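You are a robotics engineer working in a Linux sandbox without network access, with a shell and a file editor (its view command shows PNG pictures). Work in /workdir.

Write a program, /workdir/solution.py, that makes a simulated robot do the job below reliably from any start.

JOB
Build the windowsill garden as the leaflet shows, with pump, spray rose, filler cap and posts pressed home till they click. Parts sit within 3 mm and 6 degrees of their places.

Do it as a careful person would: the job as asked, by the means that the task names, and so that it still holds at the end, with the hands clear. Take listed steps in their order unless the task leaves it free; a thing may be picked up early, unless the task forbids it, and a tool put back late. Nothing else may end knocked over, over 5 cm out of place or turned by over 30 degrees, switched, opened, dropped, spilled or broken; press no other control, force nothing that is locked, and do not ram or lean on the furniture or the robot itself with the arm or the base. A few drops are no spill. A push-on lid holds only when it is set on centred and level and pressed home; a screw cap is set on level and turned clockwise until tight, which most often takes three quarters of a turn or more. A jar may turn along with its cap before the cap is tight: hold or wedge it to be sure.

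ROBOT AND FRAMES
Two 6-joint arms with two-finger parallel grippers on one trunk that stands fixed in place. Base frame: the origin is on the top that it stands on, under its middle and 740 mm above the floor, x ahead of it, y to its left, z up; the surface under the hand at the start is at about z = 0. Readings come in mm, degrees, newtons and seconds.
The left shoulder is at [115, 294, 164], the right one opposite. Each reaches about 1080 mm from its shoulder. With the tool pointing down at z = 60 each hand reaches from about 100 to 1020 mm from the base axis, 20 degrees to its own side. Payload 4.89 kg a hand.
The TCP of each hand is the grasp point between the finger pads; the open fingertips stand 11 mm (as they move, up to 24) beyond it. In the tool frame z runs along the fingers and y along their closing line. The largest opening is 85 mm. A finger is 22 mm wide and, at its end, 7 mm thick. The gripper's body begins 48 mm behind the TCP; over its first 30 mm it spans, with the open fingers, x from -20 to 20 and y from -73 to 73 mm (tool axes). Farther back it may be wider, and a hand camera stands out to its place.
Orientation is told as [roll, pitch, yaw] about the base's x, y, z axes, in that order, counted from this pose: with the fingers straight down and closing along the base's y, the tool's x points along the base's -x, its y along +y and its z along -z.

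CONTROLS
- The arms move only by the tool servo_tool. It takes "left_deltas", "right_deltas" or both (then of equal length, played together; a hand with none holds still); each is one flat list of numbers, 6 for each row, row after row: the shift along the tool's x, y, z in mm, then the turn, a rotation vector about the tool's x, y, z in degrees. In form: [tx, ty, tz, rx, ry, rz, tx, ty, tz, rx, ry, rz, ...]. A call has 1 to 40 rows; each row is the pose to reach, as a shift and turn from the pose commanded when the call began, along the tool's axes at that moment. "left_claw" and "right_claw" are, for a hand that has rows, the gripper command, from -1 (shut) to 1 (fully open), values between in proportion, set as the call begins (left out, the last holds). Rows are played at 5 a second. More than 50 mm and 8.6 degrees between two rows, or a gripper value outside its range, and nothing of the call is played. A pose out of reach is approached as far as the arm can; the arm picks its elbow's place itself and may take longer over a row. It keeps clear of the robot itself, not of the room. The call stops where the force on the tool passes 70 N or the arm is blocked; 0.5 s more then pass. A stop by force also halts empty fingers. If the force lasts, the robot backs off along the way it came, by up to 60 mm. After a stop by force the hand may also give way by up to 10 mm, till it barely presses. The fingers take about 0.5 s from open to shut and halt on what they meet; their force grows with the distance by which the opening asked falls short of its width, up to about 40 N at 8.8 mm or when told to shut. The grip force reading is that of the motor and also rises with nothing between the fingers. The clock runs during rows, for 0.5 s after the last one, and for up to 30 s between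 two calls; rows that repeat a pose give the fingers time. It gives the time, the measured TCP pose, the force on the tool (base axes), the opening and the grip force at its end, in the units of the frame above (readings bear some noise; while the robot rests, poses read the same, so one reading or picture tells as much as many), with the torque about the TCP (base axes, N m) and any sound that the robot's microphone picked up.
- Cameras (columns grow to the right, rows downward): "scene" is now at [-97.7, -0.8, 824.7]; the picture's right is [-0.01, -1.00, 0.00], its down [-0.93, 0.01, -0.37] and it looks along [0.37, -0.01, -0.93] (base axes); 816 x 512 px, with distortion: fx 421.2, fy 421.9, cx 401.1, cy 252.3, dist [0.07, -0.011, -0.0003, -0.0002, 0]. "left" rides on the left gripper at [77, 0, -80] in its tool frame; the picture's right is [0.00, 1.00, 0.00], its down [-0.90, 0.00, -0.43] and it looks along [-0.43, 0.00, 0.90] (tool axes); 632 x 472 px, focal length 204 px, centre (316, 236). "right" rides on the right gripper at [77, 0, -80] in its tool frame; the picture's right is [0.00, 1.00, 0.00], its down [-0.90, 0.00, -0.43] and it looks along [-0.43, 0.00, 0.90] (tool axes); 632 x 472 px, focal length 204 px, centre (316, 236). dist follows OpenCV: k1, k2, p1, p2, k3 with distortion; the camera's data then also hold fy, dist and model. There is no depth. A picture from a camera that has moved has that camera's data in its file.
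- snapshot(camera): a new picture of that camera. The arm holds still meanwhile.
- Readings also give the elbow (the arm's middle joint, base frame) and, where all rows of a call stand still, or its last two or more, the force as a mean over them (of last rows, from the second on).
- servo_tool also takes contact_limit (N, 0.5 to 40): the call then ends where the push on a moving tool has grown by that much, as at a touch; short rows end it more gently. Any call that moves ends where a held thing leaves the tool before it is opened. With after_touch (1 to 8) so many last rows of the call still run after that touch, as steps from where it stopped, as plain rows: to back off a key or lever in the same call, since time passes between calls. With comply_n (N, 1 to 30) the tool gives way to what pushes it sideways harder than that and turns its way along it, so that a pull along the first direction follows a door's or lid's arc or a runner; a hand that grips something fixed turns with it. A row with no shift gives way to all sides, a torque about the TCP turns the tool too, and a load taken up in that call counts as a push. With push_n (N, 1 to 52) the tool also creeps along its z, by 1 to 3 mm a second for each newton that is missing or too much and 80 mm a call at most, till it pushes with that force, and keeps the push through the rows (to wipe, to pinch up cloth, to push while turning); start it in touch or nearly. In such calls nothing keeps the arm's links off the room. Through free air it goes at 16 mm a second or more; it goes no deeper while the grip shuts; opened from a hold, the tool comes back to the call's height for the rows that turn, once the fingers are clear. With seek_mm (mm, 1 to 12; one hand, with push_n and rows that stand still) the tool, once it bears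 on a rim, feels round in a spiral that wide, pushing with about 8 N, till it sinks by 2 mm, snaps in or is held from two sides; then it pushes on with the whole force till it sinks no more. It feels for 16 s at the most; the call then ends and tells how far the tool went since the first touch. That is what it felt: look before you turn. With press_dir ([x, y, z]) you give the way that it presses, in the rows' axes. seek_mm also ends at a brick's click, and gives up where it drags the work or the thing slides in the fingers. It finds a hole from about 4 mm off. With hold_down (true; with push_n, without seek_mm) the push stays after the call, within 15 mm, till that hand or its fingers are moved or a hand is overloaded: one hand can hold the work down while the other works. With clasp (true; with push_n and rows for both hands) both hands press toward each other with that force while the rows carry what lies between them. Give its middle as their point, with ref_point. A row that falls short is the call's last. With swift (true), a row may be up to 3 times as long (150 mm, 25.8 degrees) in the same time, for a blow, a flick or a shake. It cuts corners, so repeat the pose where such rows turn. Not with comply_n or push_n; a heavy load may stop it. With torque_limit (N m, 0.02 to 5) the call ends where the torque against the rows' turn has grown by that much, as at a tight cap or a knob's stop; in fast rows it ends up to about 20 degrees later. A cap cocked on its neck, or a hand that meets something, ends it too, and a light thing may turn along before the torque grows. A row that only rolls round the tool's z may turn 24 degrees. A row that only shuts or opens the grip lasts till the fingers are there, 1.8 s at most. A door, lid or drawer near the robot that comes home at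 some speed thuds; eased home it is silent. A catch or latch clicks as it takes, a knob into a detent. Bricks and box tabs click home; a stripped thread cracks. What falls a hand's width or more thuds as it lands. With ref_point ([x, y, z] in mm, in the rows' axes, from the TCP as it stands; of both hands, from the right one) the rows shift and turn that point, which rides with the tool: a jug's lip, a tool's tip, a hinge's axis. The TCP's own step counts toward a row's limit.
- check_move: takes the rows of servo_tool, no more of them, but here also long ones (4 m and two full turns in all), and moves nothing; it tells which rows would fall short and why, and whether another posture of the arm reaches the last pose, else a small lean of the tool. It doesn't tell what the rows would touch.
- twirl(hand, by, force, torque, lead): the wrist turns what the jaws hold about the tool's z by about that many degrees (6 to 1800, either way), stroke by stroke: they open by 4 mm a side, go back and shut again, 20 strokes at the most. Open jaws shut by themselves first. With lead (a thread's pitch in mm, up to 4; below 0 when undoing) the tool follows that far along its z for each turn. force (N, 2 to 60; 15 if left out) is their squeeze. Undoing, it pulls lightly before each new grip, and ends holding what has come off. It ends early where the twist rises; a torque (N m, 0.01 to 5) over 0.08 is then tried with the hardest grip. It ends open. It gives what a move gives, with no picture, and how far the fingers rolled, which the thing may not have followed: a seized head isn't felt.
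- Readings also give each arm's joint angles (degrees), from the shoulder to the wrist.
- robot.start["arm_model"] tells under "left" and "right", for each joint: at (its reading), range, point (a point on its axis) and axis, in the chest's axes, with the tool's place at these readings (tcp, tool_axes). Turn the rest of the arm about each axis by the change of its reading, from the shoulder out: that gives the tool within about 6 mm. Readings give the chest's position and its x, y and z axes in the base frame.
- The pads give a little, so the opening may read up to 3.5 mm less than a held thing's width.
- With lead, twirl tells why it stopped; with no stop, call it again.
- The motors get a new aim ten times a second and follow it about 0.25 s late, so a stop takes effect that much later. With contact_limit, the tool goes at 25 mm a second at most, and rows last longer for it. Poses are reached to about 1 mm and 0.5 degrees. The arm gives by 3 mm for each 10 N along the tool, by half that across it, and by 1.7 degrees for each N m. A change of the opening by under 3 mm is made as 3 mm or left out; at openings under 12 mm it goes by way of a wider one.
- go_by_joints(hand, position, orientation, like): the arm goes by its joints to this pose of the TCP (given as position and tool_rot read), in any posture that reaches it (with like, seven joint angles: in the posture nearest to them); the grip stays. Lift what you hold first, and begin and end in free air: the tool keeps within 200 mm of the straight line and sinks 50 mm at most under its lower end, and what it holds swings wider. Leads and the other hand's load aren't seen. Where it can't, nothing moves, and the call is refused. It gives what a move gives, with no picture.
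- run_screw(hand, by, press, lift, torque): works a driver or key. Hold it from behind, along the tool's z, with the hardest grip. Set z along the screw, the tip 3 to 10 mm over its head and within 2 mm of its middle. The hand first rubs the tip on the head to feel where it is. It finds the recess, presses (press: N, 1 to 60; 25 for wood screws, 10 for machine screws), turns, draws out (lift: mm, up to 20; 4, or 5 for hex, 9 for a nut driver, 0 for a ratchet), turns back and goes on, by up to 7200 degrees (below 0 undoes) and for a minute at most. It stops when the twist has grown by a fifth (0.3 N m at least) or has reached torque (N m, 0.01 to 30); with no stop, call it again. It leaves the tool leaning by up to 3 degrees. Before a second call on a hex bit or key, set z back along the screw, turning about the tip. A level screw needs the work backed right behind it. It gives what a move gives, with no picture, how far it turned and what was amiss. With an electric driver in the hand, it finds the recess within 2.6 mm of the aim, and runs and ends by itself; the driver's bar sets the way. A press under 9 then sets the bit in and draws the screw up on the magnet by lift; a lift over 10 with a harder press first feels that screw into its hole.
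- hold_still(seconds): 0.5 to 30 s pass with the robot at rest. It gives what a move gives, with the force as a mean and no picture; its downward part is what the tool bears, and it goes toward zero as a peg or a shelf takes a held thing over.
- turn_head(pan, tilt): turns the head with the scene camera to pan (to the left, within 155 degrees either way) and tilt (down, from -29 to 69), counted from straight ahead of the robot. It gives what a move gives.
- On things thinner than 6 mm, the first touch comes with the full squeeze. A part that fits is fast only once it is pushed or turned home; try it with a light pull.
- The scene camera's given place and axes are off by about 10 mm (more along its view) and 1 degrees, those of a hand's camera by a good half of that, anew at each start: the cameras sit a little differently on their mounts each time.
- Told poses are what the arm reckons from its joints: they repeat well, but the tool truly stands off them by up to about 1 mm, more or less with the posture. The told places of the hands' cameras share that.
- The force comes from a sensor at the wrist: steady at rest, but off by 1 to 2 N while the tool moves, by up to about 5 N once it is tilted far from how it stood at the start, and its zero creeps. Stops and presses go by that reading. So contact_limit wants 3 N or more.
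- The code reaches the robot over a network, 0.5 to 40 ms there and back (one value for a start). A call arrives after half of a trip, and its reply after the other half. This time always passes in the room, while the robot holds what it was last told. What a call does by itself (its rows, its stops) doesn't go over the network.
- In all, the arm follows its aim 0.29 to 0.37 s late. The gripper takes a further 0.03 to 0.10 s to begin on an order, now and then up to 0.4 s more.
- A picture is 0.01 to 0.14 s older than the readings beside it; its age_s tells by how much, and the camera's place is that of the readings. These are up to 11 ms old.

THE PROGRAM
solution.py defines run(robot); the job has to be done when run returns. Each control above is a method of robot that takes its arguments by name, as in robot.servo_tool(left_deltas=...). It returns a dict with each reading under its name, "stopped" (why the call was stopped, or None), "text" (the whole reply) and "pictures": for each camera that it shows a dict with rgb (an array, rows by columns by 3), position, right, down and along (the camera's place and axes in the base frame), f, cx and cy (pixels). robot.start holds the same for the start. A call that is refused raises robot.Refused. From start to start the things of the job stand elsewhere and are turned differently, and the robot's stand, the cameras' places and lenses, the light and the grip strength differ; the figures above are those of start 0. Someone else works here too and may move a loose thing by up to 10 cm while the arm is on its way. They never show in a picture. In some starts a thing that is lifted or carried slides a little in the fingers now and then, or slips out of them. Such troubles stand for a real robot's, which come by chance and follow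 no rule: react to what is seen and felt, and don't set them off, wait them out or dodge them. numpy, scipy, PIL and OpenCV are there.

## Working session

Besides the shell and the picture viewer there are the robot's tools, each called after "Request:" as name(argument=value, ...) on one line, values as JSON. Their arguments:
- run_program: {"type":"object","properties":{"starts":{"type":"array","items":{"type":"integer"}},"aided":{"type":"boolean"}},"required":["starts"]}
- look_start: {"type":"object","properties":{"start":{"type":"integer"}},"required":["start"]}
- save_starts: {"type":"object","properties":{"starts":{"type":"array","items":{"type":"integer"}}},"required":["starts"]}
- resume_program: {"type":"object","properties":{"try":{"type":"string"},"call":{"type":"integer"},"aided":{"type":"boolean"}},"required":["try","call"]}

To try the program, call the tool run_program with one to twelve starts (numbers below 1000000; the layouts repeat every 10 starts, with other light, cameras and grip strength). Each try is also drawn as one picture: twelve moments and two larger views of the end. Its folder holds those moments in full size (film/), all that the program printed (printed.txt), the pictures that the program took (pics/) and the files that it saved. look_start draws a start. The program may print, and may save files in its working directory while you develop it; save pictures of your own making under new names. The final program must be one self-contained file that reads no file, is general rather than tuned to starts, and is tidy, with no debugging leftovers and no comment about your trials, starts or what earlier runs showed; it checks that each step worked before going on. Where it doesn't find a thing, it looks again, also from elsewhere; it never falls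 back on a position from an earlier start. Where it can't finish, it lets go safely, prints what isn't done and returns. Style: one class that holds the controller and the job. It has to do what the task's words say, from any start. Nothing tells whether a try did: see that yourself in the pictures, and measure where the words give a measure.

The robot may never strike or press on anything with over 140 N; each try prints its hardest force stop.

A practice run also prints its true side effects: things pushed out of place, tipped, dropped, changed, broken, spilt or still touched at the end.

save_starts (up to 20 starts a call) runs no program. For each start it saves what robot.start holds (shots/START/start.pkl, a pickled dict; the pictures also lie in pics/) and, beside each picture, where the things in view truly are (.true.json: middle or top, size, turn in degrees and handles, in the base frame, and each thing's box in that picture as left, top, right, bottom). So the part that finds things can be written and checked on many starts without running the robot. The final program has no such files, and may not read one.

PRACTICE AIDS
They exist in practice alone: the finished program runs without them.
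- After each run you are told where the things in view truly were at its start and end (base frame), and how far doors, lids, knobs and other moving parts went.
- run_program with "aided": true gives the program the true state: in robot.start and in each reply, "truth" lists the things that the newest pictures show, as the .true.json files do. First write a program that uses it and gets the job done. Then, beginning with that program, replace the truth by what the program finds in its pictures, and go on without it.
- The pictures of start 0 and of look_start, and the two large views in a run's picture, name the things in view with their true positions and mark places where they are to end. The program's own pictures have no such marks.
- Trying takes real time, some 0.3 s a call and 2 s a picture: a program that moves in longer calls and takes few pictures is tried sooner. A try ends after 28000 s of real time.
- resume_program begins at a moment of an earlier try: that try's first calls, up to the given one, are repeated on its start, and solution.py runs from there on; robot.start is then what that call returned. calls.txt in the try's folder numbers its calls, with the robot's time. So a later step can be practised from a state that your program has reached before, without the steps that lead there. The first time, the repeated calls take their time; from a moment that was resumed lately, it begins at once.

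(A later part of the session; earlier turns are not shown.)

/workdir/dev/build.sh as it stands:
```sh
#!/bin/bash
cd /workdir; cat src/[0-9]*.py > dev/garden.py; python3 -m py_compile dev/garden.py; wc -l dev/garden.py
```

```bash
cd /workdir && ls && wc -l src/* && cat dev/final.sh
```

```text
__pycache__
dev
pics
runs
shots
solution.py
src
start0
    45 src/00_head.py
   111 src/05_math.py
    72 src/07_shapes.py
   134 src/08_parts.py
    20 src/10_class.py
   176 src/20_arm.py
   111 src/30_motion.py
   269 src/40_vision.py
   273 src/45_detect.py
    97 src/50_world.py
   252 src/55_survey.py
   142 src/60_grasp.py
   422 src/70_handle.py
  2124 total
#!/bin/bash
cd /workdir; dev/build.sh; cp dev/garden.py solution.py; printf '\n\ndef run(robot):\n    GardenBuilder(robot).build()\n' >> solution.py; python3 -m py_compile solution.py
```

```bash
cd /workdir && cat src/70_handle.py
```

```text
    # ------------------------------------------------------------------ taking and placing

    def look(self, hand):
        """A picture for the work at hand; older ones are dropped, as things may have moved since."""
        self.views = self.views[-2:]
        return self.snap(hand)

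    def confirm(self, thing, views, least=PRESENT - 0.06):
        """Fits a loose thing to fresh pictures, and counts it as lost if the last one should show it and doesn't."""
        pose, score = self.settle(views, thing.pose, thing.form, thing)
        if len(views) > 1:
            score = self.settle(views[-1:], pose, thing.form, thing, reaches=(1.5,))[1]
        shown = self.in_sight(views[-1], carry(pose, thing.form.skin), self.screens(views[-1], thing))
        if score < least and shown.sum() > 8:
            self.lose(thing)
            return False
        thing.pose = pose
        return True

    def check_around(self, view, target):
        """Makes sure of the small parts near a place, and looks for those that have gone missing."""
        for thing in list(self.things):
            if (thing.kind in SMALL_PARTS and thing.seat is None and thing is not self.carried
                    and 1 < norm(thing.pose[:2, 3] - target[:2]) < 150
                    and self.witnesses([view], thing.pose, thing.form, thing)):
                self.confirm(thing, [view])
        if self.lost():
            places = self.free_places(5, 6)
            self.find_small(places[norm(places[:, :2] - target[:2]) < 220], SMALL_PARTS, False)

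    def come_over(self, plan, tool):
        """Brings the empty hand over a pose, opened for the plan's grip; on the way it is no wider than that."""
        hand, opening = plan.hand, plan.width + PLAY
        if self.opening(hand) > opening + 3:
            self.set_opening(hand, opening)
        if not (self.make_way(hand, plan.beside) and self.travel(hand, shift(z=plan.hover) @ tool)):
            return False
        self.set_opening(hand, opening)
        return True

    def take(self, thing, plan):
        """Grips and lifts a thing; False if it is not where the plan has it."""
        hand, opening, to_tool = plan.hand, plan.width + PLAY, inverse(thing.pose) @ plan.tool
        if not self.come_over(plan, plan.tool):
            return False
        self.views = []
        above = self.look(hand)
        self.check_around(above, thing.pose[:3, 3])
        if not self.confirm(thing, [above]):
            return False
        if thing.kind in ('pump', 'post'):
            self.orient(thing, 2)
        tool = thing.pose @ to_tool
        if (norm(untwist(inverse(plan.tool) @ tool)[3:]) > 40
                or np.isinf(self.effort(hand, tool[None], opening, self.obstacles(thing), plan.beside)[0])):
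            return False
        self.glide(hand, shift(z=HOVER - 10) @ tool)
        if not self.glide(hand, tool, 5, contact_limit=4) and self.confirm(thing, [above, self.look(hand)]):
            plan.start, tool = thing.pose, thing.pose @ to_tool
            self.glide(hand, tool, 2)
            self.set_opening(hand, plan.width - SQUEEZE.get(thing.kind, 10))
            if self.holds(plan):
                self.note_grip(thing, plan, self.look(hand))
                self.carried, self.ghosts = thing, self.lost()[::-1]
            else:
                self.set_opening(hand, opening)
                self.lose(thing)
        self.glide(hand, shift(z=12) @ self.aim[hand], 4)
        self.glide(hand, shift(z=HOVER) @ tool, 15)
        return self.carried is not None

    def holds(self, plan):
        return self.state[plan.hand + '_gripper_force'] > 3 and abs(self.opening(plan.hand) - plan.width) < 3.5

    def note_grip(self, thing, plan, view):
        """Measures how a part sits in the fingers that have just closed on it, and keeps how it looks there."""
        pads, gripped = self.pads(view), view.tool @ plan.held
        # The fingers centre a part only along their closing line.
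        left = pads[:3, :3] @ ((thing.pose - gripped)[:3, 3] @ pads[:3, :3] * [1, 0, 1])
        spread = (0.6, 0.3, 0, 0, 0, 0.4)
        thing.pose = self.fit([view], shift(*left) @ gripped, thing.form, spread, (3, 1.5), [thing], pads)[0]
        plan.held, plan.seen = inverse(view.tool) @ thing.pose, self.trace(view, thing)

    @staticmethod
    def pads(view):
        """The level frame between the fingertips whose y is their closing line."""
        x, y, z = carry(view.tool, [[0, 0, fingertip(view.opening) - 6]])[0]
        return flat_poses(x, y, np.degrees(np.arctan2(-view.tool[0, 1], view.tool[1, 1])), z)

    def check_grip(self, thing, plan, view):
        """Makes sure that a part is still held, and measures how far it has sunk or swung between the fingers."""
        if not self.holds(plan):
            raise InterruptedError('the hand is empty')
        thing.pose, pads, screens = view.tool @ plan.held, self.pads(view), self.screens(view, thing)

        def support(pose):
            return self.support([self.match_edges(view, pose, plan.seen, 1.5, screens)])

        # Only on a long, level part does the camera tell a swing from a slide.
        swing = 2.0 * (thing.kind in LONG_PARTS)
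        guesses = [pads @ shift(z=-sunk) @ turn('y', angle) @ inverse(pads) @ thing.pose
                   for sunk in range(0, 15, 2) for angle in np.arange(-5 * swing, 5 * swing + 1)]
        slid, better = max((self.fit([view], pose, plan.seen, (0.3, 0.2, 2, 0, swing, 0.3), (3, 2, 1.5), [thing], pads)
                            for pose in sorted(guesses, key=support)[-3:]), key=lambda one: one[1])
        moved = np.abs(carry(thing.pose, thing.form.skin) - carry(slid, thing.form.skin))[:, 2].max()
        if moved > 2 and better > support(thing.pose) + 0.1 + 0.008 * min(moved, 15):
            thing.pose, plan.held = slid, inverse(view.tool) @ slid

    def register(self, view, trusted=True):
        """Sets the garden where this arm reckons it by a picture; False if the picture doesn't show it there."""
        base = self.base()
        grounded = shift(z=-self.tank.pose[2, 3]) @ base.pose
        pose, support = self.fit([view], grounded, base.form, (2, 2, 1, 0, 0, 1), (4, 2.5, 1.5), [base])
        if trusted and support > 0.45:
            self.move_garden(pose)
        return support > 0.45

    def preview(self, thing, plan):
        """Measures the seat of a long part with the empty hand, from the same place above it as the part will be."""
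        if not self.come_over(plan, plan.end @ inverse(plan.held)):
            return False
        view, place = self.look(plan.hand), inverse(self.tank.pose) @ plan.end
        if not self.register(view):
            self.seek_garden()
            return False
        plan.end = self.tank.pose @ place
        if thing.kind == 'bar':
            plan.end = self.fit([view], plan.end, POST_TOPS, (1, 1, 0, 0, 0, 0.2), (2.5, 1.5), self.all_of('post'))[0]
        return True

    def line_up(self, thing, plan, high):
        """Takes a fresh picture of a held part and the garden; None if the garden is not where it was.

        Only from high up does the camera see enough of the garden to place it.
        """
        view, place = self.look(plan.hand), inverse(self.tank.pose) @ plan.end
        self.check_grip(thing, plan, view)
        if thing.kind not in LONG_PARTS and not self.register(view, high):
            return None
        plan.end = self.tank.pose @ place
        return view

    def find_seat(self, view, host, seat):
        """Where a picture shows a seat, going by the edges of its host around it."""
        form, local = SimpleNamespace(**vars(host.form)), inverse(host.seat) @ seat
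        form.edges = form.edges[norm(form.edges[:, :2] - local[:2, 3]) < 30]
        return self.fit([view], host.pose, form, (0.7, 0.7, 0, 0, 0, 0), (3, 1.5), [host])[0] @ local

    def carry_to(self, thing, plan):
        """Brings a held thing over the place it is to go."""
        load, blocks = carry(plan.held, thing.form.skin), self.obstacles()
        hovers = np.array([shift(z=height) @ plan.end @ inverse(plan.held) for height in range(25, 200, 5)])
        joints = self.postures(plan.hand, hovers)
        hovers, joints = hovers[np.isfinite(joints).all(1)], joints[np.isfinite(joints).all(1)]
        if not len(hovers):
            return False
        gaps = np.r_[self.arm_gaps(plan.hand, joints, blocks, plan.width, PART_HEIGHT, plan.beside),
                     self.load_gaps(plan.hand, joints, blocks, load, plan.beside)]
        return self.travel(plan.hand, hovers[(np.minimum(gaps - TRAVEL_MARGIN - 2, 0) ** 2).sum(0).argmin()], load)

    def lower(self, hand, tool, rim):
        """Lowers the hand toward a pose, slowly at the height of a rim and at the end; tells how high it bears.

        What only brushes the rim and slips past it is lowered on.
        """
        self.glide(hand, shift(z=(self.aim[hand] - tool)[2, 3]) @ tool, 3)
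        for _ in range(4):
            start = (self.aim[hand] - tool)[2, 3]
            heights = np.r_[start:rim + 4:-4.0, rim + 3:rim - 3:-1.0, rim - 3:3:-3.0, min(3, rim - 3):-BEYOND:-1.0]
            poses = [shift(z=height - start) @ self.aim[hand] for height in heights[heights <= start]]
            if not self.play(hand, poses, contact_limit=4):
                break
            if self.load(hand)[2] < BEARING:
                self.glide(hand, shift(z=-2.2) @ self.aim[hand], 1.5)
            if self.load(hand)[2] >= BEARING:
                break
        return (self.tool(hand) - tool)[2, 3]

    def press(self, hand, force, lowest):
        """Pushes down in short steps till something snaps in, or that force or height is reached."""
        for _ in range(20):
            if self.snapped() or self.load(hand)[2] > force or self.tool(hand)[2, 3] < lowest:
                break
            if self.glide(hand, shift(z=-2) @ self.aim[hand], 1.1):
                break

    def snapped(self):
        return 'snap' in self.heard or 'click' in self.heard

    def let_go(self, thing, plan):
        hand = plan.hand
        self.glide(hand, shift(z=max((self.tool(hand) - self.aim[hand])[2, 3] - 0.5, 0)) @ self.aim[hand], 3)
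        thing.pose, self.carried = self.tool(hand) @ plan.held, None
        self.set_opening(hand, plan.width + RELEASE)
        self.glide(hand, shift(z=20) @ self.aim[hand], 7)
        self.glide(hand, shift(z=HOVER - 35) @ self.aim[hand])

    def set_down(self, thing, plan, anyway=False):
        """Sets a held thing down for a new grip, unless something is seen or felt to be in the way.

        What may then roll or topple counts as lost, so that it is looked at anew.
        """
        view = self.look(plan.hand)
        self.check_around(view, plan.end[:3, 3])
        self.check_grip(thing, plan, view)
        tool = plan.end @ inverse(plan.held)
        if anyway or distance_to_blocks(carry(plan.end, thing.form.skin), self.solids(thing)).min() > 15:
            landed = self.lower(plan.hand, tool, 8) < 12
            if landed or anyway:
                self.let_go(thing, plan)
                thing.pose = shift(*(thing.pose - plan.end)[:2, 3]) @ plan.end
                if not landed or thing.form.round and abs(thing.pose[2, 2]) < 0.9:
                    self.lose(thing)
        return self.carried is None

    def put_back(self, thing, plan):
        """Sets a held thing down where it was taken from, else at a free place, else right below the hand."""
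        self.glide(plan.hand, shift(z=ENTRY[thing.kind][0] + 75) @ self.aim[plan.hand], 8)
        goal = self.spots(thing, thing.form.stances[1] if thing.kind == 'post' else plan.start)
        goal.ends, goal.costs = np.r_[[plan.start], goal.ends], np.r_[0, goal.costs]
        costs = self.putting(plan, plan.hand, goal, self.obstacles(), plan.beside)
        for index in costs.argsort()[:3]:
            plan.end = goal.ends[index]
            if np.isfinite(costs[index]) and self.carry_to(thing, plan):
                break
        else:
            here = self.tool(plan.hand) @ plan.held
            plan.end = shift(z=-carry(here, thing.form.skin)[:, 2].min()) @ here
        self.set_down(thing, plan, True)

    def push_on(self, hand, thing, force, drawn=np.zeros(3)):
        """Pushes on a part's top with shut fingers, and may draw it along; tells how high above that top they bear."""
        rims = carry(thing.pose, thing.form.edges[:, :3])
        top = shift(*rims[rims[:, 2] > rims[:, 2].max() - 1, :2].mean(0),
                    self.blocks_of(thing.kind, thing.pose)[:, 7].max())
        tools = turn('z', heading(self.aim[hand]) + np.arange(0, 360, 15)) @ DOWNWARD @ shift(z=-fingertip(0))
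        tools = top @ np.r_[tools, twist(np.r_[drawn / 10, np.cross(UP, drawn) / 5]) @ tools]
        costs = sum(self.effort(hand, poses, 0, self.obstacles(thing), self.joints(self.other(hand)))
                    for poses in (tools, shift(*drawn) @ tools)) / 2
        tool = tools[(costs + norm(tools[:, :3, 0] - self.aim[hand][:3, 0])).argmin()]
        self.set_opening(hand, 0)
        if np.isinf(costs.min()) or not self.travel(hand, shift(z=70) @ tool):
            return np.inf
        before, view = thing.pose, self.look(hand)
        if not (self.confirm(thing, [view]) if thing.seat is None else self.register(view)):
            return np.inf
        tool = thing.pose @ inverse(before) @ tool
        height = self.lower(hand, tool, 5)
        if height < 9:
            self.press(hand, force, tool[2, 3] - BEYOND)
            if drawn.any():
                tool = shift(*drawn) @ tool
                self.play(hand, [shift(*drawn * k / 4 + max(2 * k - 4, 0) * UP) @ self.aim[hand] for k in range(1, 5)])
        self.glide(hand, shift(z=max(height, 0) + 10) @ tool, 5)
        self.glide(hand, shift(z=70) @ tool)
        return height

    def drag(self, thing):
        """Draws or rolls a part that the fingers can't get round away from what stands beside it."""
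        middle, blocks = carry(thing.pose, [thing.form.middle])[0], self.solids(thing)
        ways = circle(DRAG, 0)[:, :3]
        passed = middle + np.multiply.outer([0.3, 1, 2], ways)
        gaps = distance_to_blocks(passed, blocks[blocks[:, 7] > middle[2]]).min(2)
        for hand in HANDS[::1 if middle[1] > 0 else -1]:
            if self.make_way(hand) and self.push_on(hand, thing, 0, ways[gaps.clip(1, 80).prod(0).argmax()]) < np.inf:
                break
        self.lose(thing)

    def lid_on_top(self, dome, plan):
        """Feels which way up a dome stands that has fallen, as its clear lid can't be seen."""
        height = self.push_on(plan.hand, dome, 0) if self.make_way(plan.hand, plan.beside) else np.inf
        dome.fallen = np.isinf(height) and plan.setbacks < 3
        if height < 1.5 - BEYOND:
            dome.pose = dome.pose @ dome.form.stances[2]
        return 1.5 - BEYOND < height < BEYOND

    def verify(self, thing, plan, height):
        """Whether pictures show a part down in its seat, and in the middle of it; it was let go that much higher."""
        views = [self.look(plan.hand)]
        self.register(views[0])
        for _ in range(3):
            fits = [self.fit(views, shift(z=z) @ thing.pose, thing.form, (0.7, 0.7, 0.5, 0, 0, 0), (2.5, 1.5), [thing])
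                    for z in np.arange(0, max(height, 1), 4)]
            thing.pose, support = max(fits, key=lambda one: one[1] + 0.1 * (one is fits[0]))
            if support > PRESENT:
                aside = norm((thing.pose - self.tank.pose @ thing.seat)[:2, 3]) * (thing.kind in LOOSE_FITS)
                return thing.pose is fits[0][0] and aside < 2.0 + 0.3 * plan.setbacks
            thing.pose, views = fits[0][0], [self.look_at(self.on_top(thing.pose[:3, 3]), 220) or views[0]]
        self.lose(thing)
        return False

    def catches(self, hand, tool):
        """Lowers a long part to a pose just past a rim; tells whether an end of it bears there."""
        torque = np.array(self.state[hand + '_ft_torque'])
        self.glide(hand, shift(z=(self.aim[hand] - tool)[2, 3]) @ tool, 3)
        self.glide(hand, tool, 1.5)
        self.call('hold_still', seconds=0.5)
        return self.load(hand)[2] > 4 or norm((self.state[hand + '_ft_torque'] - torque)[:2]) > 0.3

    @staticmethod
    def next_probe(touches):
        """The likeliest place of a seat: not where a part has landed on its rim, but near where it got deeper."""
        chance, highest = -norm(PROBES / DOUBT) ** 2 / 2, max([height for _, height in touches], default=0)
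        for place, height in touches:
            squared = norm(PROBES - place) ** 2
            chance += np.log(1 - 0.8 * np.exp(-2 * squared)) - squared / 4.5 * (0 < height < highest - 1.2)
        return PROBES[chance.argmax()]

    def insert(self, thing, plan, host, seat):
        """Lines a held part up with its seat and lowers it in; where it lands on a rim, it is tried a little aside."""
        hand, long, (entry, slack) = plan.hand, thing.kind in LONG_PARTS, ENTRY[thing.kind]
        self.heard, touches = '', []
        for index in range(17):
            view = self.line_up(thing, plan, index == 0)
            if view is None:
                return False
            if index < 2 and not long and host.kind != 'deck':
                plan.end = self.find_seat(view, host, seat)
                if thing.kind in LOOSE_FITS:
                    plan.end[:2, 3] = (plan.end + self.tank.pose @ seat)[:2, 3] / 2
            centred, axes = plan.end @ inverse(plan.held), self.pads(view)[:2, :2]
            tool = shift(*axes @ self.next_probe(touches)) @ centred
            if index < 2:
                self.glide(hand, shift(z=entry + (25, 7)[index]) @ tool, 5, contact_limit=5)
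                continue
            height = entry if long and self.catches(hand, shift(z=entry - 4) @ tool) else self.lower(hand, tool, entry)
            if 1 - BEYOND < height < slack:
                break
            touches.append(((self.tool(hand) - centred)[:2, 3] @ axes, height))
            self.glide(hand, shift(z=max(entry, height) + 6) @ tool, 4)
            if height > entry + 20:
                return False
        else:
            return False
        if thing.kind in CLICKING:
            self.press(hand, 28, tool[2, 3] - 2.5)
        self.let_go(thing, plan)
        thing.seat, thing.pose = seat, plan.end
        if thing.kind in CLICKING and not self.snapped():
            self.push_on(hand, thing, 52)
        if not (self.snapped() if thing.kind in CLICKING else self.verify(thing, plan, height)):
            thing.seat = None
        return thing.seat is not None

    def recover(self, hand):
        """After a part has left the fingers: counts it as lost below the hand, and lifts the hand clear."""
        thing, self.carried = self.carried, None
        print(f'The {thing.kind} has slipped out of the fingers.')
        thing.pose = shift(*self.tool(hand)[:2, 3]) @ turn('z', heading(thing.pose))
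        self.lose(thing)
        self.glide(hand, shift(z=max(170 - self.tool(hand)[2, 3], 30)) @ self.aim[hand])
        self.set_opening(hand, FULL_OPENING)
        self.views = []

    def options(self, kind, seat, setbacks):
        """Plans, each with its thing, that take a part toward its seat or else move something out of the way."""
        loose = [thing for thing in self.things if thing.kind in GRIPS and thing.seat is None]
        blocking = [thing for thing in loose
                    if distance_to_blocks(carry(thing.pose, thing.form.skin), self.blocks_of(kind, seat)).min() < 8]
        wanted = blocking or [thing for thing in loose if thing.kind == kind]
        plans = [(self.choose(thing, seat if thing.kind == kind else None, setbacks), thing) for thing in wanted]
        if wanted and not any(plan for plan, _ in plans):
            places = np.array([thing.pose[:2, 3] for thing in wanted] + [seat[:2, 3]])
            plans = [(self.choose(thing, None, setbacks), thing) for thing in loose
                     if thing.kind in SMALL_PARTS and norm(places - thing.pose[:2, 3]).min() < 110]
        return [(plan, thing) for plan, thing in plans if plan]

    def attempt(self, thing, plan, host):
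        """Carries a plan out, and leaves the hand empty; tells whether all went as planned."""
        seat = inverse(self.tank.pose) @ plan.end
        # From higher up the camera sees both ends of the bar.
        plan.hover = HOVER + 45 * (plan.seated and thing.kind == 'bar')
        if plan.seated and thing.kind == 'dome' and thing.fallen and not self.lid_on_top(thing, plan):
            return False
        if plan.seated and thing.kind in LONG_PARTS and not self.preview(thing, plan) or not self.take(thing, plan):
            return False
        arrived = self.carry_to(thing, plan)
        if arrived and (self.insert(thing, plan, host, seat) if plan.seated else self.set_down(thing, plan)):
            return True
        if self.carried:
            self.put_back(thing, plan)
            if arrived and plan.seated:
                self.seek_garden()
                for doubted in [other for other in self.things if other.fallen and other.seat is None]:
                    self.lose(doubted)
        return False

    def install(self, kind, host_kind, place):
        """One step of the leaflet; tells whether it was done."""
        setbacks = 0
        for _ in range(18):
            if self.missing(kind):
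                self.seek(kind)
            seat = self.tank.pose @ shift(*place)
            host = min((thing for thing in self.all_of(host_kind) if thing.seat is not None),
                       key=lambda thing: norm(thing.pose[:3, 3] - seat[:3, 3]))
            plan, thing = min(self.options(kind, seat, setbacks), key=lambda one: one[0].cost, default=(None, None))
            if plan is None:
                setbacks += 2
                for thing in [thing for thing in self.all_of(kind) if thing.seat is None][:1]:
                    self.drag(thing)
            else:
                try:
                    setbacks += not self.attempt(thing, plan, host)
                except InterruptedError:
                    self.recover(plan.hand)
                if thing.seat is not None:
                    return True
            if setbacks > 9:
                break
        return False

    def build(self):
        """Does the job, draws the hands back and prints what is left undone."""
        steps = list(STEPS)
        if self.survey():
            while steps and self.install(*steps[0]):
                del steps[0]
        for hand in HANDS:
            self.park(hand)
        print('Not done: ' + ', '.join(step[0] for step in steps) if steps else 'The garden is built.')
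```

```bash
cd /workdir && cat src/00_head.py src/08_parts.py src/10_class.py src/50_world.py
```

```text
"""Builds the windowsill garden with two arms, guided by the hand cameras and the wrist forces.

Lengths are in mm, angles in degrees, forces in N. A pose is a 4 x 4 matrix.
"""
from itertools import combinations, permutations, product
from types import SimpleNamespace

import cv2
import numpy as np
from scipy.optimize import least_squares
from scipy.spatial.transform import Rotation

HANDS = ('left', 'right')
UP = np.array([0.0, 0.0, 1.0])

# The right arm; the left one is its mirror image.
SHOULDER = np.array([60.0, -420.0, 163.9])
UPPER_ARM, FOREARM, WRIST_SIDE, WRIST_LINK, HAND_LENGTH = 425.0, 392.0, 134.0, 100.0, 242.1
JOINT_LOW = np.array([-166.0, -91.0, 9.0, -62.0, 14.0, -171.0])
JOINT_HIGH = np.array([166.0, 108.0, 158.0, 269.0, 166.0, 171.0])
JOINT_WEIGHT = np.array([1.0, 1.0, 0.7, 0.4, 0.4, 0.25])
PARKED = np.array([-25.0, -25.0, 80.0, 55.0, 90.0, -25.0])
PARKINGS = [PARKED + [turned, 0, 0, 0, 0, 0] for turned in (0, -50, 50, -100)]
DOWNWARD = np.diag([-1.0, 1.0, -1.0, 1.0])
FULL_OPENING = 85.0
CAMERA, PALM = np.array([77.0, 0.0, -80.0]), np.array([0.0, 0.0, -65.0])  # in the tool frame
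SIGHT = np.array([-0.309, 0.0, 0.951])  # a line of sight that passes well clear of the fingers
TRAVEL_MARGIN = 12.0
OUT_OF_REACH = 'out of reach'
TABLE = np.array([625.0, 476.0])  # half its length and depth
PART_HEIGHT = 66.0  # travel stays above loose parts, wherever they are
# The scores from which a sighting is believed, a thing counts as still there, and a sighting gets a second look.
SURE, PRESENT, FAINT = 0.6, 0.42, 0.35

CLOSE = 370.0  # the range within which a picture tells the small parts apart
HOVER = 95.0  # how far above a grasp the hand comes to look
PLAY, RELEASE = 14.0, 8.0  # how much wider than a part the fingers open to take it and to let it go
RELAY = 5.0  # the cost of setting a part down for a new grip
SPOT_TURNS = 12
DRAG = 40.0  # how far the fingertips draw a part out of a corner
BEYOND = 5.0  # how far past its expected end the hand feels for a contact
BEARING = 2.5  # the force from which the hand counts as bearing on something
GIVE = np.array([0.15, 0.15, 0.3])  # of the arm along the tool's axes, in mm per N
# Where a part may be tried, across and along the fingers' closing line, and how far the camera may err in each.
PROBES, DOUBT = np.array(list(product(range(-12, 13), range(-8, 9)))) / 4, np.array([1.4, 0.5])


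def tank_shape():
    """The label is on the side toward -y; four ribs on the floor guide the pump."""
    edges = [rectangle(140, 70, 68, 14), rectangle(137.4, 67.4, 68, 12)]
    blocks = [block(0, 0, 140, 70, 0, 5)]
    for side in (-1, 1):
        edges += [circle(12.5, 50, side * 153, 0, -40 - side * 90, 220 - side * 90), circle(7, 50, side * 153),
                  rectangle(2, 12, 9, 0.5, x=side * 24.7), rectangle(8, 2, 9, 0.5, y=side * 18.5)]
        blocks += [block(0, side * 68.5, 136, 1.5, 0, 68), block(side * 138.5, 0, 1.5, 66, 0, 68),
                   drum(12.5, 15, 50, side * 153)]
    marks = np.r_[rectangle(138.7, 68.7, 68, 14)[1::4], circle(8, 50, 153)[::5], circle(8, 50, -153)[::5]]
    return shape(edges, blocks, marks=marks)


def deck_shape():
    """The dipstick's hole is toward -y, the filler neck toward y."""
    holes = [circle(21, 12, x, y) for x, y in POD_PLACES]
    edges = [rectangle(140, 70, 12), circle(6.5, 12, 0, -44), circle(9.5, 22, 0, 44), rectangle(26.5, 6, 32)]
    blocks = [block(0, 0, 140, 70, 0, 12), block(0, 0, 26.5, 6, 12, 32), drum(11, 12, 22, 0, 44)]
    return shape(edges + holes, blocks, marks=np.r_[edges[0][2::5], np.concatenate(holes)[::4]], colour='green',
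                 pieces=[np.r_[edges[0], rectangle(140, 70, 6)]], rolls=rolled(np.arange(-42, 43, 6), 140, 70, 12))


def bar_shape():
    stripe, holes = rectangle(140, 6.8, 16), np.r_[circle(4.2, 16, -153), circle(4.2, 16, 153)]
    top = np.r_[rectangle(166, 19, 16), stripe]
    return shape([cuboid(166, 19, 0, 16), stripe, holes], [block(0, 0, 166, 19, 0, 16)], colour='green',
                 pieces=[stripe], marks=top[::2], ends=np.r_[top[top[:, 3] == 0], holes],
                 rolls=rolled(np.arange(-40, 41, 20), 140, 6.8, 16))


def post_shape():
    """The flat foot goes into the tank, the pin into the bar."""
    rims = np.r_[circle(6.3, 0), circle(6.9, 148), circle(2.5, 163)]
    sides = [line([x, y, 0], [x, y, 148])[::3] for x, y in circle(6.9, 0)[::4, :2]]
    return shape([rims], cones=[(6.9, 0, 6.9, 148), (3.7, 148, 3.7, 161)], marks=np.concatenate(sides), ends=rims,
                 pieces=[rims[:36]], rolls=rolled(np.arange(0, 180, 60), 0, 6, 0) @ turn('y', 90),
                 rests=[turn('y', 90)], colour='metal', count=2)


def leaflet_shape():
    """The sheet's foot lies along x; it leans back toward y."""
    corners = np.array([[-211, 0, 0], [211, 0, 0], [211, 150.7, 266], [-211, 150.7, 266]], float)
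    edges = np.concatenate([line(corners[k - 1], corners[k]) for k in range(4)])
    blocks = [block(0, (z * 0.566 + 193) / 2, 211, (193 - z * 0.566) / 2, z, z + 19) for z in np.arange(14) * 19]
    return shape([edges], blocks, marks=edges[1::3], hollow=True)


def table_shape():
    """The table with what adjoins it: a bench with plants at one end, and a leaning board behind it."""
    blocks = [block(-925, 0, 300, 1500, 0, 165), block(-1000, 0, 250, 1500, 165, 330),
              block(-250, 640, 20, 25, 0, 240), block(250, 640, 20, 25, 0, 240), block(0, 1100, 600, 400, 0, 200)]
    blocks += [block(0, 690 - (z - 140) * 0.3, 292, 18, z, z + 42) for z in range(160, 400, 42)]
    return shape([rectangle(*TABLE, 0, 20)], blocks, hollow=True)


def turned_shape(cones, lines=(), lean=0.0, painted=0, **more):
    """A round thing. lean is how its axis slopes when it lies; its colour begins with the cone painted."""
    rims = [[circle(cone[0], cone[1]), circle(cone[2], cone[3])] for cone in cones]
    edges = [rims[0][0]] * (len(cones) > 1) + rims[-1] + [circle(*rim) for rim in lines]
    return shape(edges, cones=cones, pieces=[np.concatenate(pair) for pair in rims[painted:]],
                 rests=[turn('y', 90 - lean), turn('y', 180)], **more)


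# Rows of points on the tank's front: below its label, on it and above it.
LABEL_ROWS = np.array([[(x, -71, z) for x in range(-90, 91, 20)] for z in (17, 36, 56)])
POST_FOOT = 26.0
POD_PLACES = [(x, y) for x in (-98, 98) for y in (-33, 33)]
SHAPES = {
    'table': table_shape(), 'tank': tank_shape(), 'deck': deck_shape(), 'leaflet': leaflet_shape(), 'bar': bar_shape(),
    'holder': shape([cuboid(75, 25, 0, 32)] + [circle(6.1, 32, x) for x in (-50, 0, 50)], [block(0, 0, 75, 25, 0, 32)],
                    marks=cuboid(75, 25, 0, 32)[::4]),
    'post': post_shape(),
    'pump': shape([cuboid(21.4, 15.4, 0.5, 27.5, 2), circle(4.3, 39.6)], [block(0, 0, 21.4, 15.4, 0.5, 27.5)],
                  [(4.4, 28, 4.4, 39.6)], colour='black', pieces=[cuboid(21.4, 15.4, 0, 27.5, 0)],
                  rests=[turn('x', 90), turn('y', 90), turn('y', 145)], round=False),
    'rose': turned_shape([(9.3, 0, 9.3, 16.5), (14, 16.5, 14, 22.7)], lean=16, colour='blue',
                         blocks=[drum(11, 22, 25)]),
    'cap': turned_shape([(15.4, 0, 15.4, 17.5)], colour='yellow'),
    'dipstick': turned_shape([(5.9, 0, 5.9, 56), (10.5, 56, 10.5, 68)], lean=4.7, painted=1, colour='red'),
    'basket': turned_shape([(15, 0, 18.5, 33.7), (24.25, 33.7, 24.25, 45.5)], [(19.9, 45.5)], 15,
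                           colour='black', count=4),
    'pod': turned_shape([(13.3, 0, 16.7, 52.4)], lean=3.7, colour='brown', count=4, blocks=[drum(10, 52, 64)]),
    'dome': turned_shape([(27.6, 0, 27.6, 43)], count=4)}
# For parts that look much the same when they are turned over or round: that turn, and the marks that tell it.
TELLING = {'deck': (turn('z', 180), shape([circle(6.5, 12, 0, -44), circle(9.5, 22, 0, 44)], SHAPES['deck'].blocks)),
           'cap': (shift(z=17.5) @ DOWNWARD, shape([circle(11.4, 0)], SHAPES['cap'].blocks)),
           'dome': (shift(z=43) @ DOWNWARD, shape([circle(27.6, 2)], SHAPES['dome'].blocks, colour='green')),
           'pump': (shift(z=28) @ DOWNWARD, shape([circle(4.3, 39.6)], SHAPES['pump'].blocks, SHAPES['pump'].cones)),
           'post': (shift(z=156) @ DOWNWARD,
                    shape([SHAPES['post'].ends], SHAPES['post'].blocks, SHAPES['post'].cones[1:]))}
POST_TOPS = shape([circle(radius, z, x) for x in (-153, 153) for radius, z in ((6.6, 0), (3.9, 12))],
                  [drum(radius, bottom, top, x) for x in (-153, 153)
                   for radius, bottom, top in ((6.9, -99, 0), (3.4, 0, 14))])
SMALL_PARTS = ('rose', 'dipstick', 'cap', 'pod', 'basket', 'pump', 'dome')
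RIVALS = {'pump': 'basket', 'basket': 'pump', 'cap': 'pod'}  # parts of much the same colour

# How each part is taken, the best way first: its width there, the middle of the grip (x, z), how far the fingertips
# reach past that, and the part's axis along which the fingers close (None for a round part).
GRIPS = {'pump': [(32, 0, 17, 7, 1), (44, 0, 17, 7, 0), (39.6, 0, 20, 7, 2)],
         'rose': [(28, 0, 19.5, 9, None), (25, 0, 12.5, 9, 2), (18.6, 0, 5, 3, None)],
         'deck': [(12, 0, 24, 9, 1)],
         'cap': [(31, 0, 11, 6, None), (17.5, 0, 9, 9, 2)],
         'dipstick': [(21, 0, 62, 3.5, None), (69, 0, 34.5, 5, 2)],
         'basket': [(48.5, 0, 40, 3.5, None), (46, 0, 23, 17, 2)],
         'pod': [(33, 0, 50, 4, None), (30, 0, 22, 4, None)],
         'dome': [(55, 0, 32, 10, None), (43, 0, 21.5, 0, 2)],
         'post': [(13.8, 0, 128, 14, None), (13.8, 0, 80, 4, None), (13.8, 0, 25, 4, None)],
         'bar': [(38, x, 9, 6, 1) for x in (0, -35, 35)]}
SEAT_TILT = {'dome': 16, 'post': 65, 'dipstick': 65, 'deck': 35}
SQUEEZE = {'pod': 3.0, 'dome': 3.5, 'basket': 4.0}  # how far under its width a frail part is gripped
# How far each part goes into its seat, and how much of that may be left when it first bears.
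ENTRY = {'pump': (6, 2.3), 'rose': (12, 8), 'deck': (7, 2.3), 'cap': (9, 5), 'dipstick': (55, 50), 'basket': (34, 25),
         'pod': (43, 35), 'dome': (12, 4), 'post': (POST_FOOT, 20), 'bar': (16, 3)}
LONG_PARTS = ('deck', 'bar')  # they hide their seats, and swing in the fingers when one end bears
CLICKING = ('pump', 'rose', 'cap', 'post')
LOOSE_FITS = ('basket', 'pod', 'dome')  # their seats don't centre them
SYMMETRY = {'pump': 180, 'bar': 180, 'deck': 360}

# Ranges of red over green and of blue over both, as logarithms of ratios to the table's.
COLOURS = {'blue': [(-3, 0.1), (0.3, 3)], 'green': [(-3, -0.2), (-1, 0.0)], 'red': [(0.6, 3), (-3, 0)],
           'yellow': [(-0.2, 0.75), (-3, -0.3)], 'brown': [(-0.1, 0.85), (-1.3, -0.33)],
           'black': [(-0.25, 0.6), (-0.3, 0.4)], 'metal': [(0.1, 3), (-0.1, 3)]}
MAST = np.array([drum(45, 0, 70), block(-27, -10, 97, 35, 60, 100)]
                + [drum(22, z, z + 40, -14 - (z - 80) * 0.2) for z in range(100, 900, 40)])

# The leaflet's steps: the part, what it is seated on, and its place in the tank's frame.
DECK_TOP = 73.0
STEPS = ([('pump', 'tank', (0, 0, 6)), ('rose', 'pump', (0, 0, 34)), ('deck', 'tank', (0, 0, DECK_TOP - 12)),
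          ('cap', 'deck', (0, 44, DECK_TOP + 1)), ('dipstick', 'deck', (0, -44, DECK_TOP - 55))]
         + [(kind, host, (x, y, DECK_TOP + z)) for kind, host, z in
            (('basket', 'deck', -34), ('pod', 'basket', -31), ('dome', 'basket', 0)) for x, y in POD_PLACES]
         + [('post', 'tank', (x, 0, 50 - POST_FOOT)) for x in (-153, 153)] + [('bar', 'tank', (0, 0, 172))])


class GardenBuilder:
    def __init__(self, robot):
        self.robot = robot
        self.state = robot.start
        self.aim = {hand: self.tool(hand) for hand in HANDS}
        self.unloaded = {hand: self.force(hand) for hand in HANDS}
        self.trail = {hand: [] for hand in HANDS}
        self.balks = {hand: [] for hand in HANDS}
        self.random = np.random.default_rng(0)
        self.mount = {hand: np.eye(4) for hand in HANDS}
        self.table_tone = {}
        self.things = []
        self.ghosts = []
        self.carried = None
        self.heard = ''
        self.views = []
        self.sought = []
        self.table = self.tank = None

    # ------------------------------------------------------------------ what is known of the surroundings

    @staticmethod
    def blocks_of(kind, pose):
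        """Upright blocks that cover a thing at a pose."""
        blocks = SHAPES[kind].blocks.copy()
        middles = carry(pose, np.c_[blocks[:, :2], blocks[:, 6:].mean(1)])
        half = np.c_[blocks[:, 3:5], (blocks[:, 7] - blocks[:, 6]) / 2]
        yaw = heading(pose)
        if tilt_of(pose) > 8:
            yaw = np.degrees(np.arctan2(pose[1, 2], pose[0, 2]))
            half[:, :2] += blocks[:, 5:6]
            half = half @ np.abs(turn('z', -yaw) @ pose)[:3, :3].T
            blocks[:, 5] = 0
        return np.c_[middles[:, :2], np.full(len(blocks), yaw), half[:, :2], blocks[:, 5],
                     middles[:, 2] - half[:, 2], middles[:, 2] + half[:, 2]]

    def solids(self, *ignored):
        kept = [thing for thing in self.things if not any(thing is other for other in ignored)]
        return np.concatenate([MAST] + [self.blocks_of(thing.kind, thing.pose) for thing in kept])

    def obstacles(self, *ignored):
        """Lost things still count where they were; until the table is found, so does all low space ahead."""
        if self.table is None:
            return np.r_[MAST, [block(1000, 0, 650, 1500, 0, 420)]]
        return np.concatenate([self.solids(self.carried, *ignored)]
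                              + [self.blocks_of(ghost.kind, ghost.pose) for ghost in self.lost()])

    def screens(self, view, *ignored):
        """All that may hide something in a picture, the arms included."""
        if 'arms' not in view.maps:
            view.maps['arms'] = np.array([
                drum(0.9 * radius, z - 0.8 * radius, z + 0.8 * radius, x, y) for hand in HANDS
                for centres, radii in self.arm_balls(hand, view.joints[hand])[:4 + (hand != view.hand)]
                for (x, y, z), radius in zip(centres[0], radii) if radius > 15])
        return np.r_[self.solids(*ignored), view.maps['arms']]

    def add(self, kind, pose, fallen=False):
        self.things.append(SimpleNamespace(kind=kind, form=SHAPES[kind], pose=pose, seat=None, fallen=fallen))
        return self.things[-1]

    def lose(self, thing):
        self.things = [other for other in self.things if other is not thing]
        self.ghosts = [ghost for ghost in self.ghosts if ghost is not thing] + [thing]

    def all_of(self, kind):
        return [thing for thing in self.things if thing.kind == kind]

    def missing(self, kind):
        return len(self.all_of(kind)) < SHAPES[kind].count

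    def lost(self, kinds=SHAPES):
        """The missing things at each place where they were believed to be since last held, the latest first."""
        return [ghost for ghost in self.ghosts[::-1] if ghost.kind in kinds and self.missing(ghost.kind)]

    def last_places(self, kinds):
        return [self.on_top(carry(ghost.pose, [ghost.form.middle])[0]) for ghost in self.lost(kinds)]

    def stray(self, kinds, points):
        """How far points are from the nearest place where a thing of these kinds was lost; zero if none was."""
        return np.min([norm((ghost.pose[:3, 3] - points)[..., :2]) for ghost in self.lost(kinds)] or [0], 0)

    def free_places(self, step, gap, *ignored, back=470):
        """A grid of places on the table that keep a gap from all that is known."""
        places = carry(self.table.pose, list(product(range(-620, 621, step), range(-470, back + 1, step), [0])))
        blocks = np.r_[self.solids(*ignored), [drum(70, 0, 100, SHOULDER[0], side * SHOULDER[1]) for side in (-1, 1)]]
        blocks = blocks[blocks[:, 6] < 40]
        return np.concatenate([some[distance_to_blocks(some + 8 * UP, blocks).min(1) > gap]
                               for some in np.array_split(places, len(places) // 4000 + 1)])

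    def landing_places(self):
        """A fine grid of places where a fallen part may lie: on or behind the table, on deck or holder, in the tank."""
        places = [self.free_places(5, 5, back=600)]
        for thing in self.all_of('deck') + self.all_of('holder') + [self.tank] * (self.base() is self.tank):
            half_x, half_y, level = thing.form.blocks[0, [3, 4, 7]]
            grid = product(np.arange(5 - half_x, half_x, 5), np.arange(5 - half_y, half_y, 5), [level])
            grid = carry(thing.pose, list(grid))
            places.append(grid[distance_to_blocks(grid + 8 * UP, self.solids()).min(1) > 6])
        return np.concatenate(places)

    def on_top(self, point):
        """A point, raised out of whatever low thing stands there."""
        column = point + np.arange(160, -1, -5)[:, None] * UP
        free = np.logical_and.accumulate(distance_to_blocks(column, self.solids()).min(1) > 7)
        return column[max(free.sum() - 1, 0)]

    def base(self):
        """The large part of the garden that is best seen from above."""
        return next((deck for deck in self.all_of('deck') if deck.seat is not None), self.tank)

    def move_garden(self, pose):
        """Takes a new pose of the garden's base, for all that is seated."""
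        change = pose @ inverse(self.base().pose)
        for thing in self.things:
            if thing.seat is not None:
                thing.pose = change @ thing.pose
```

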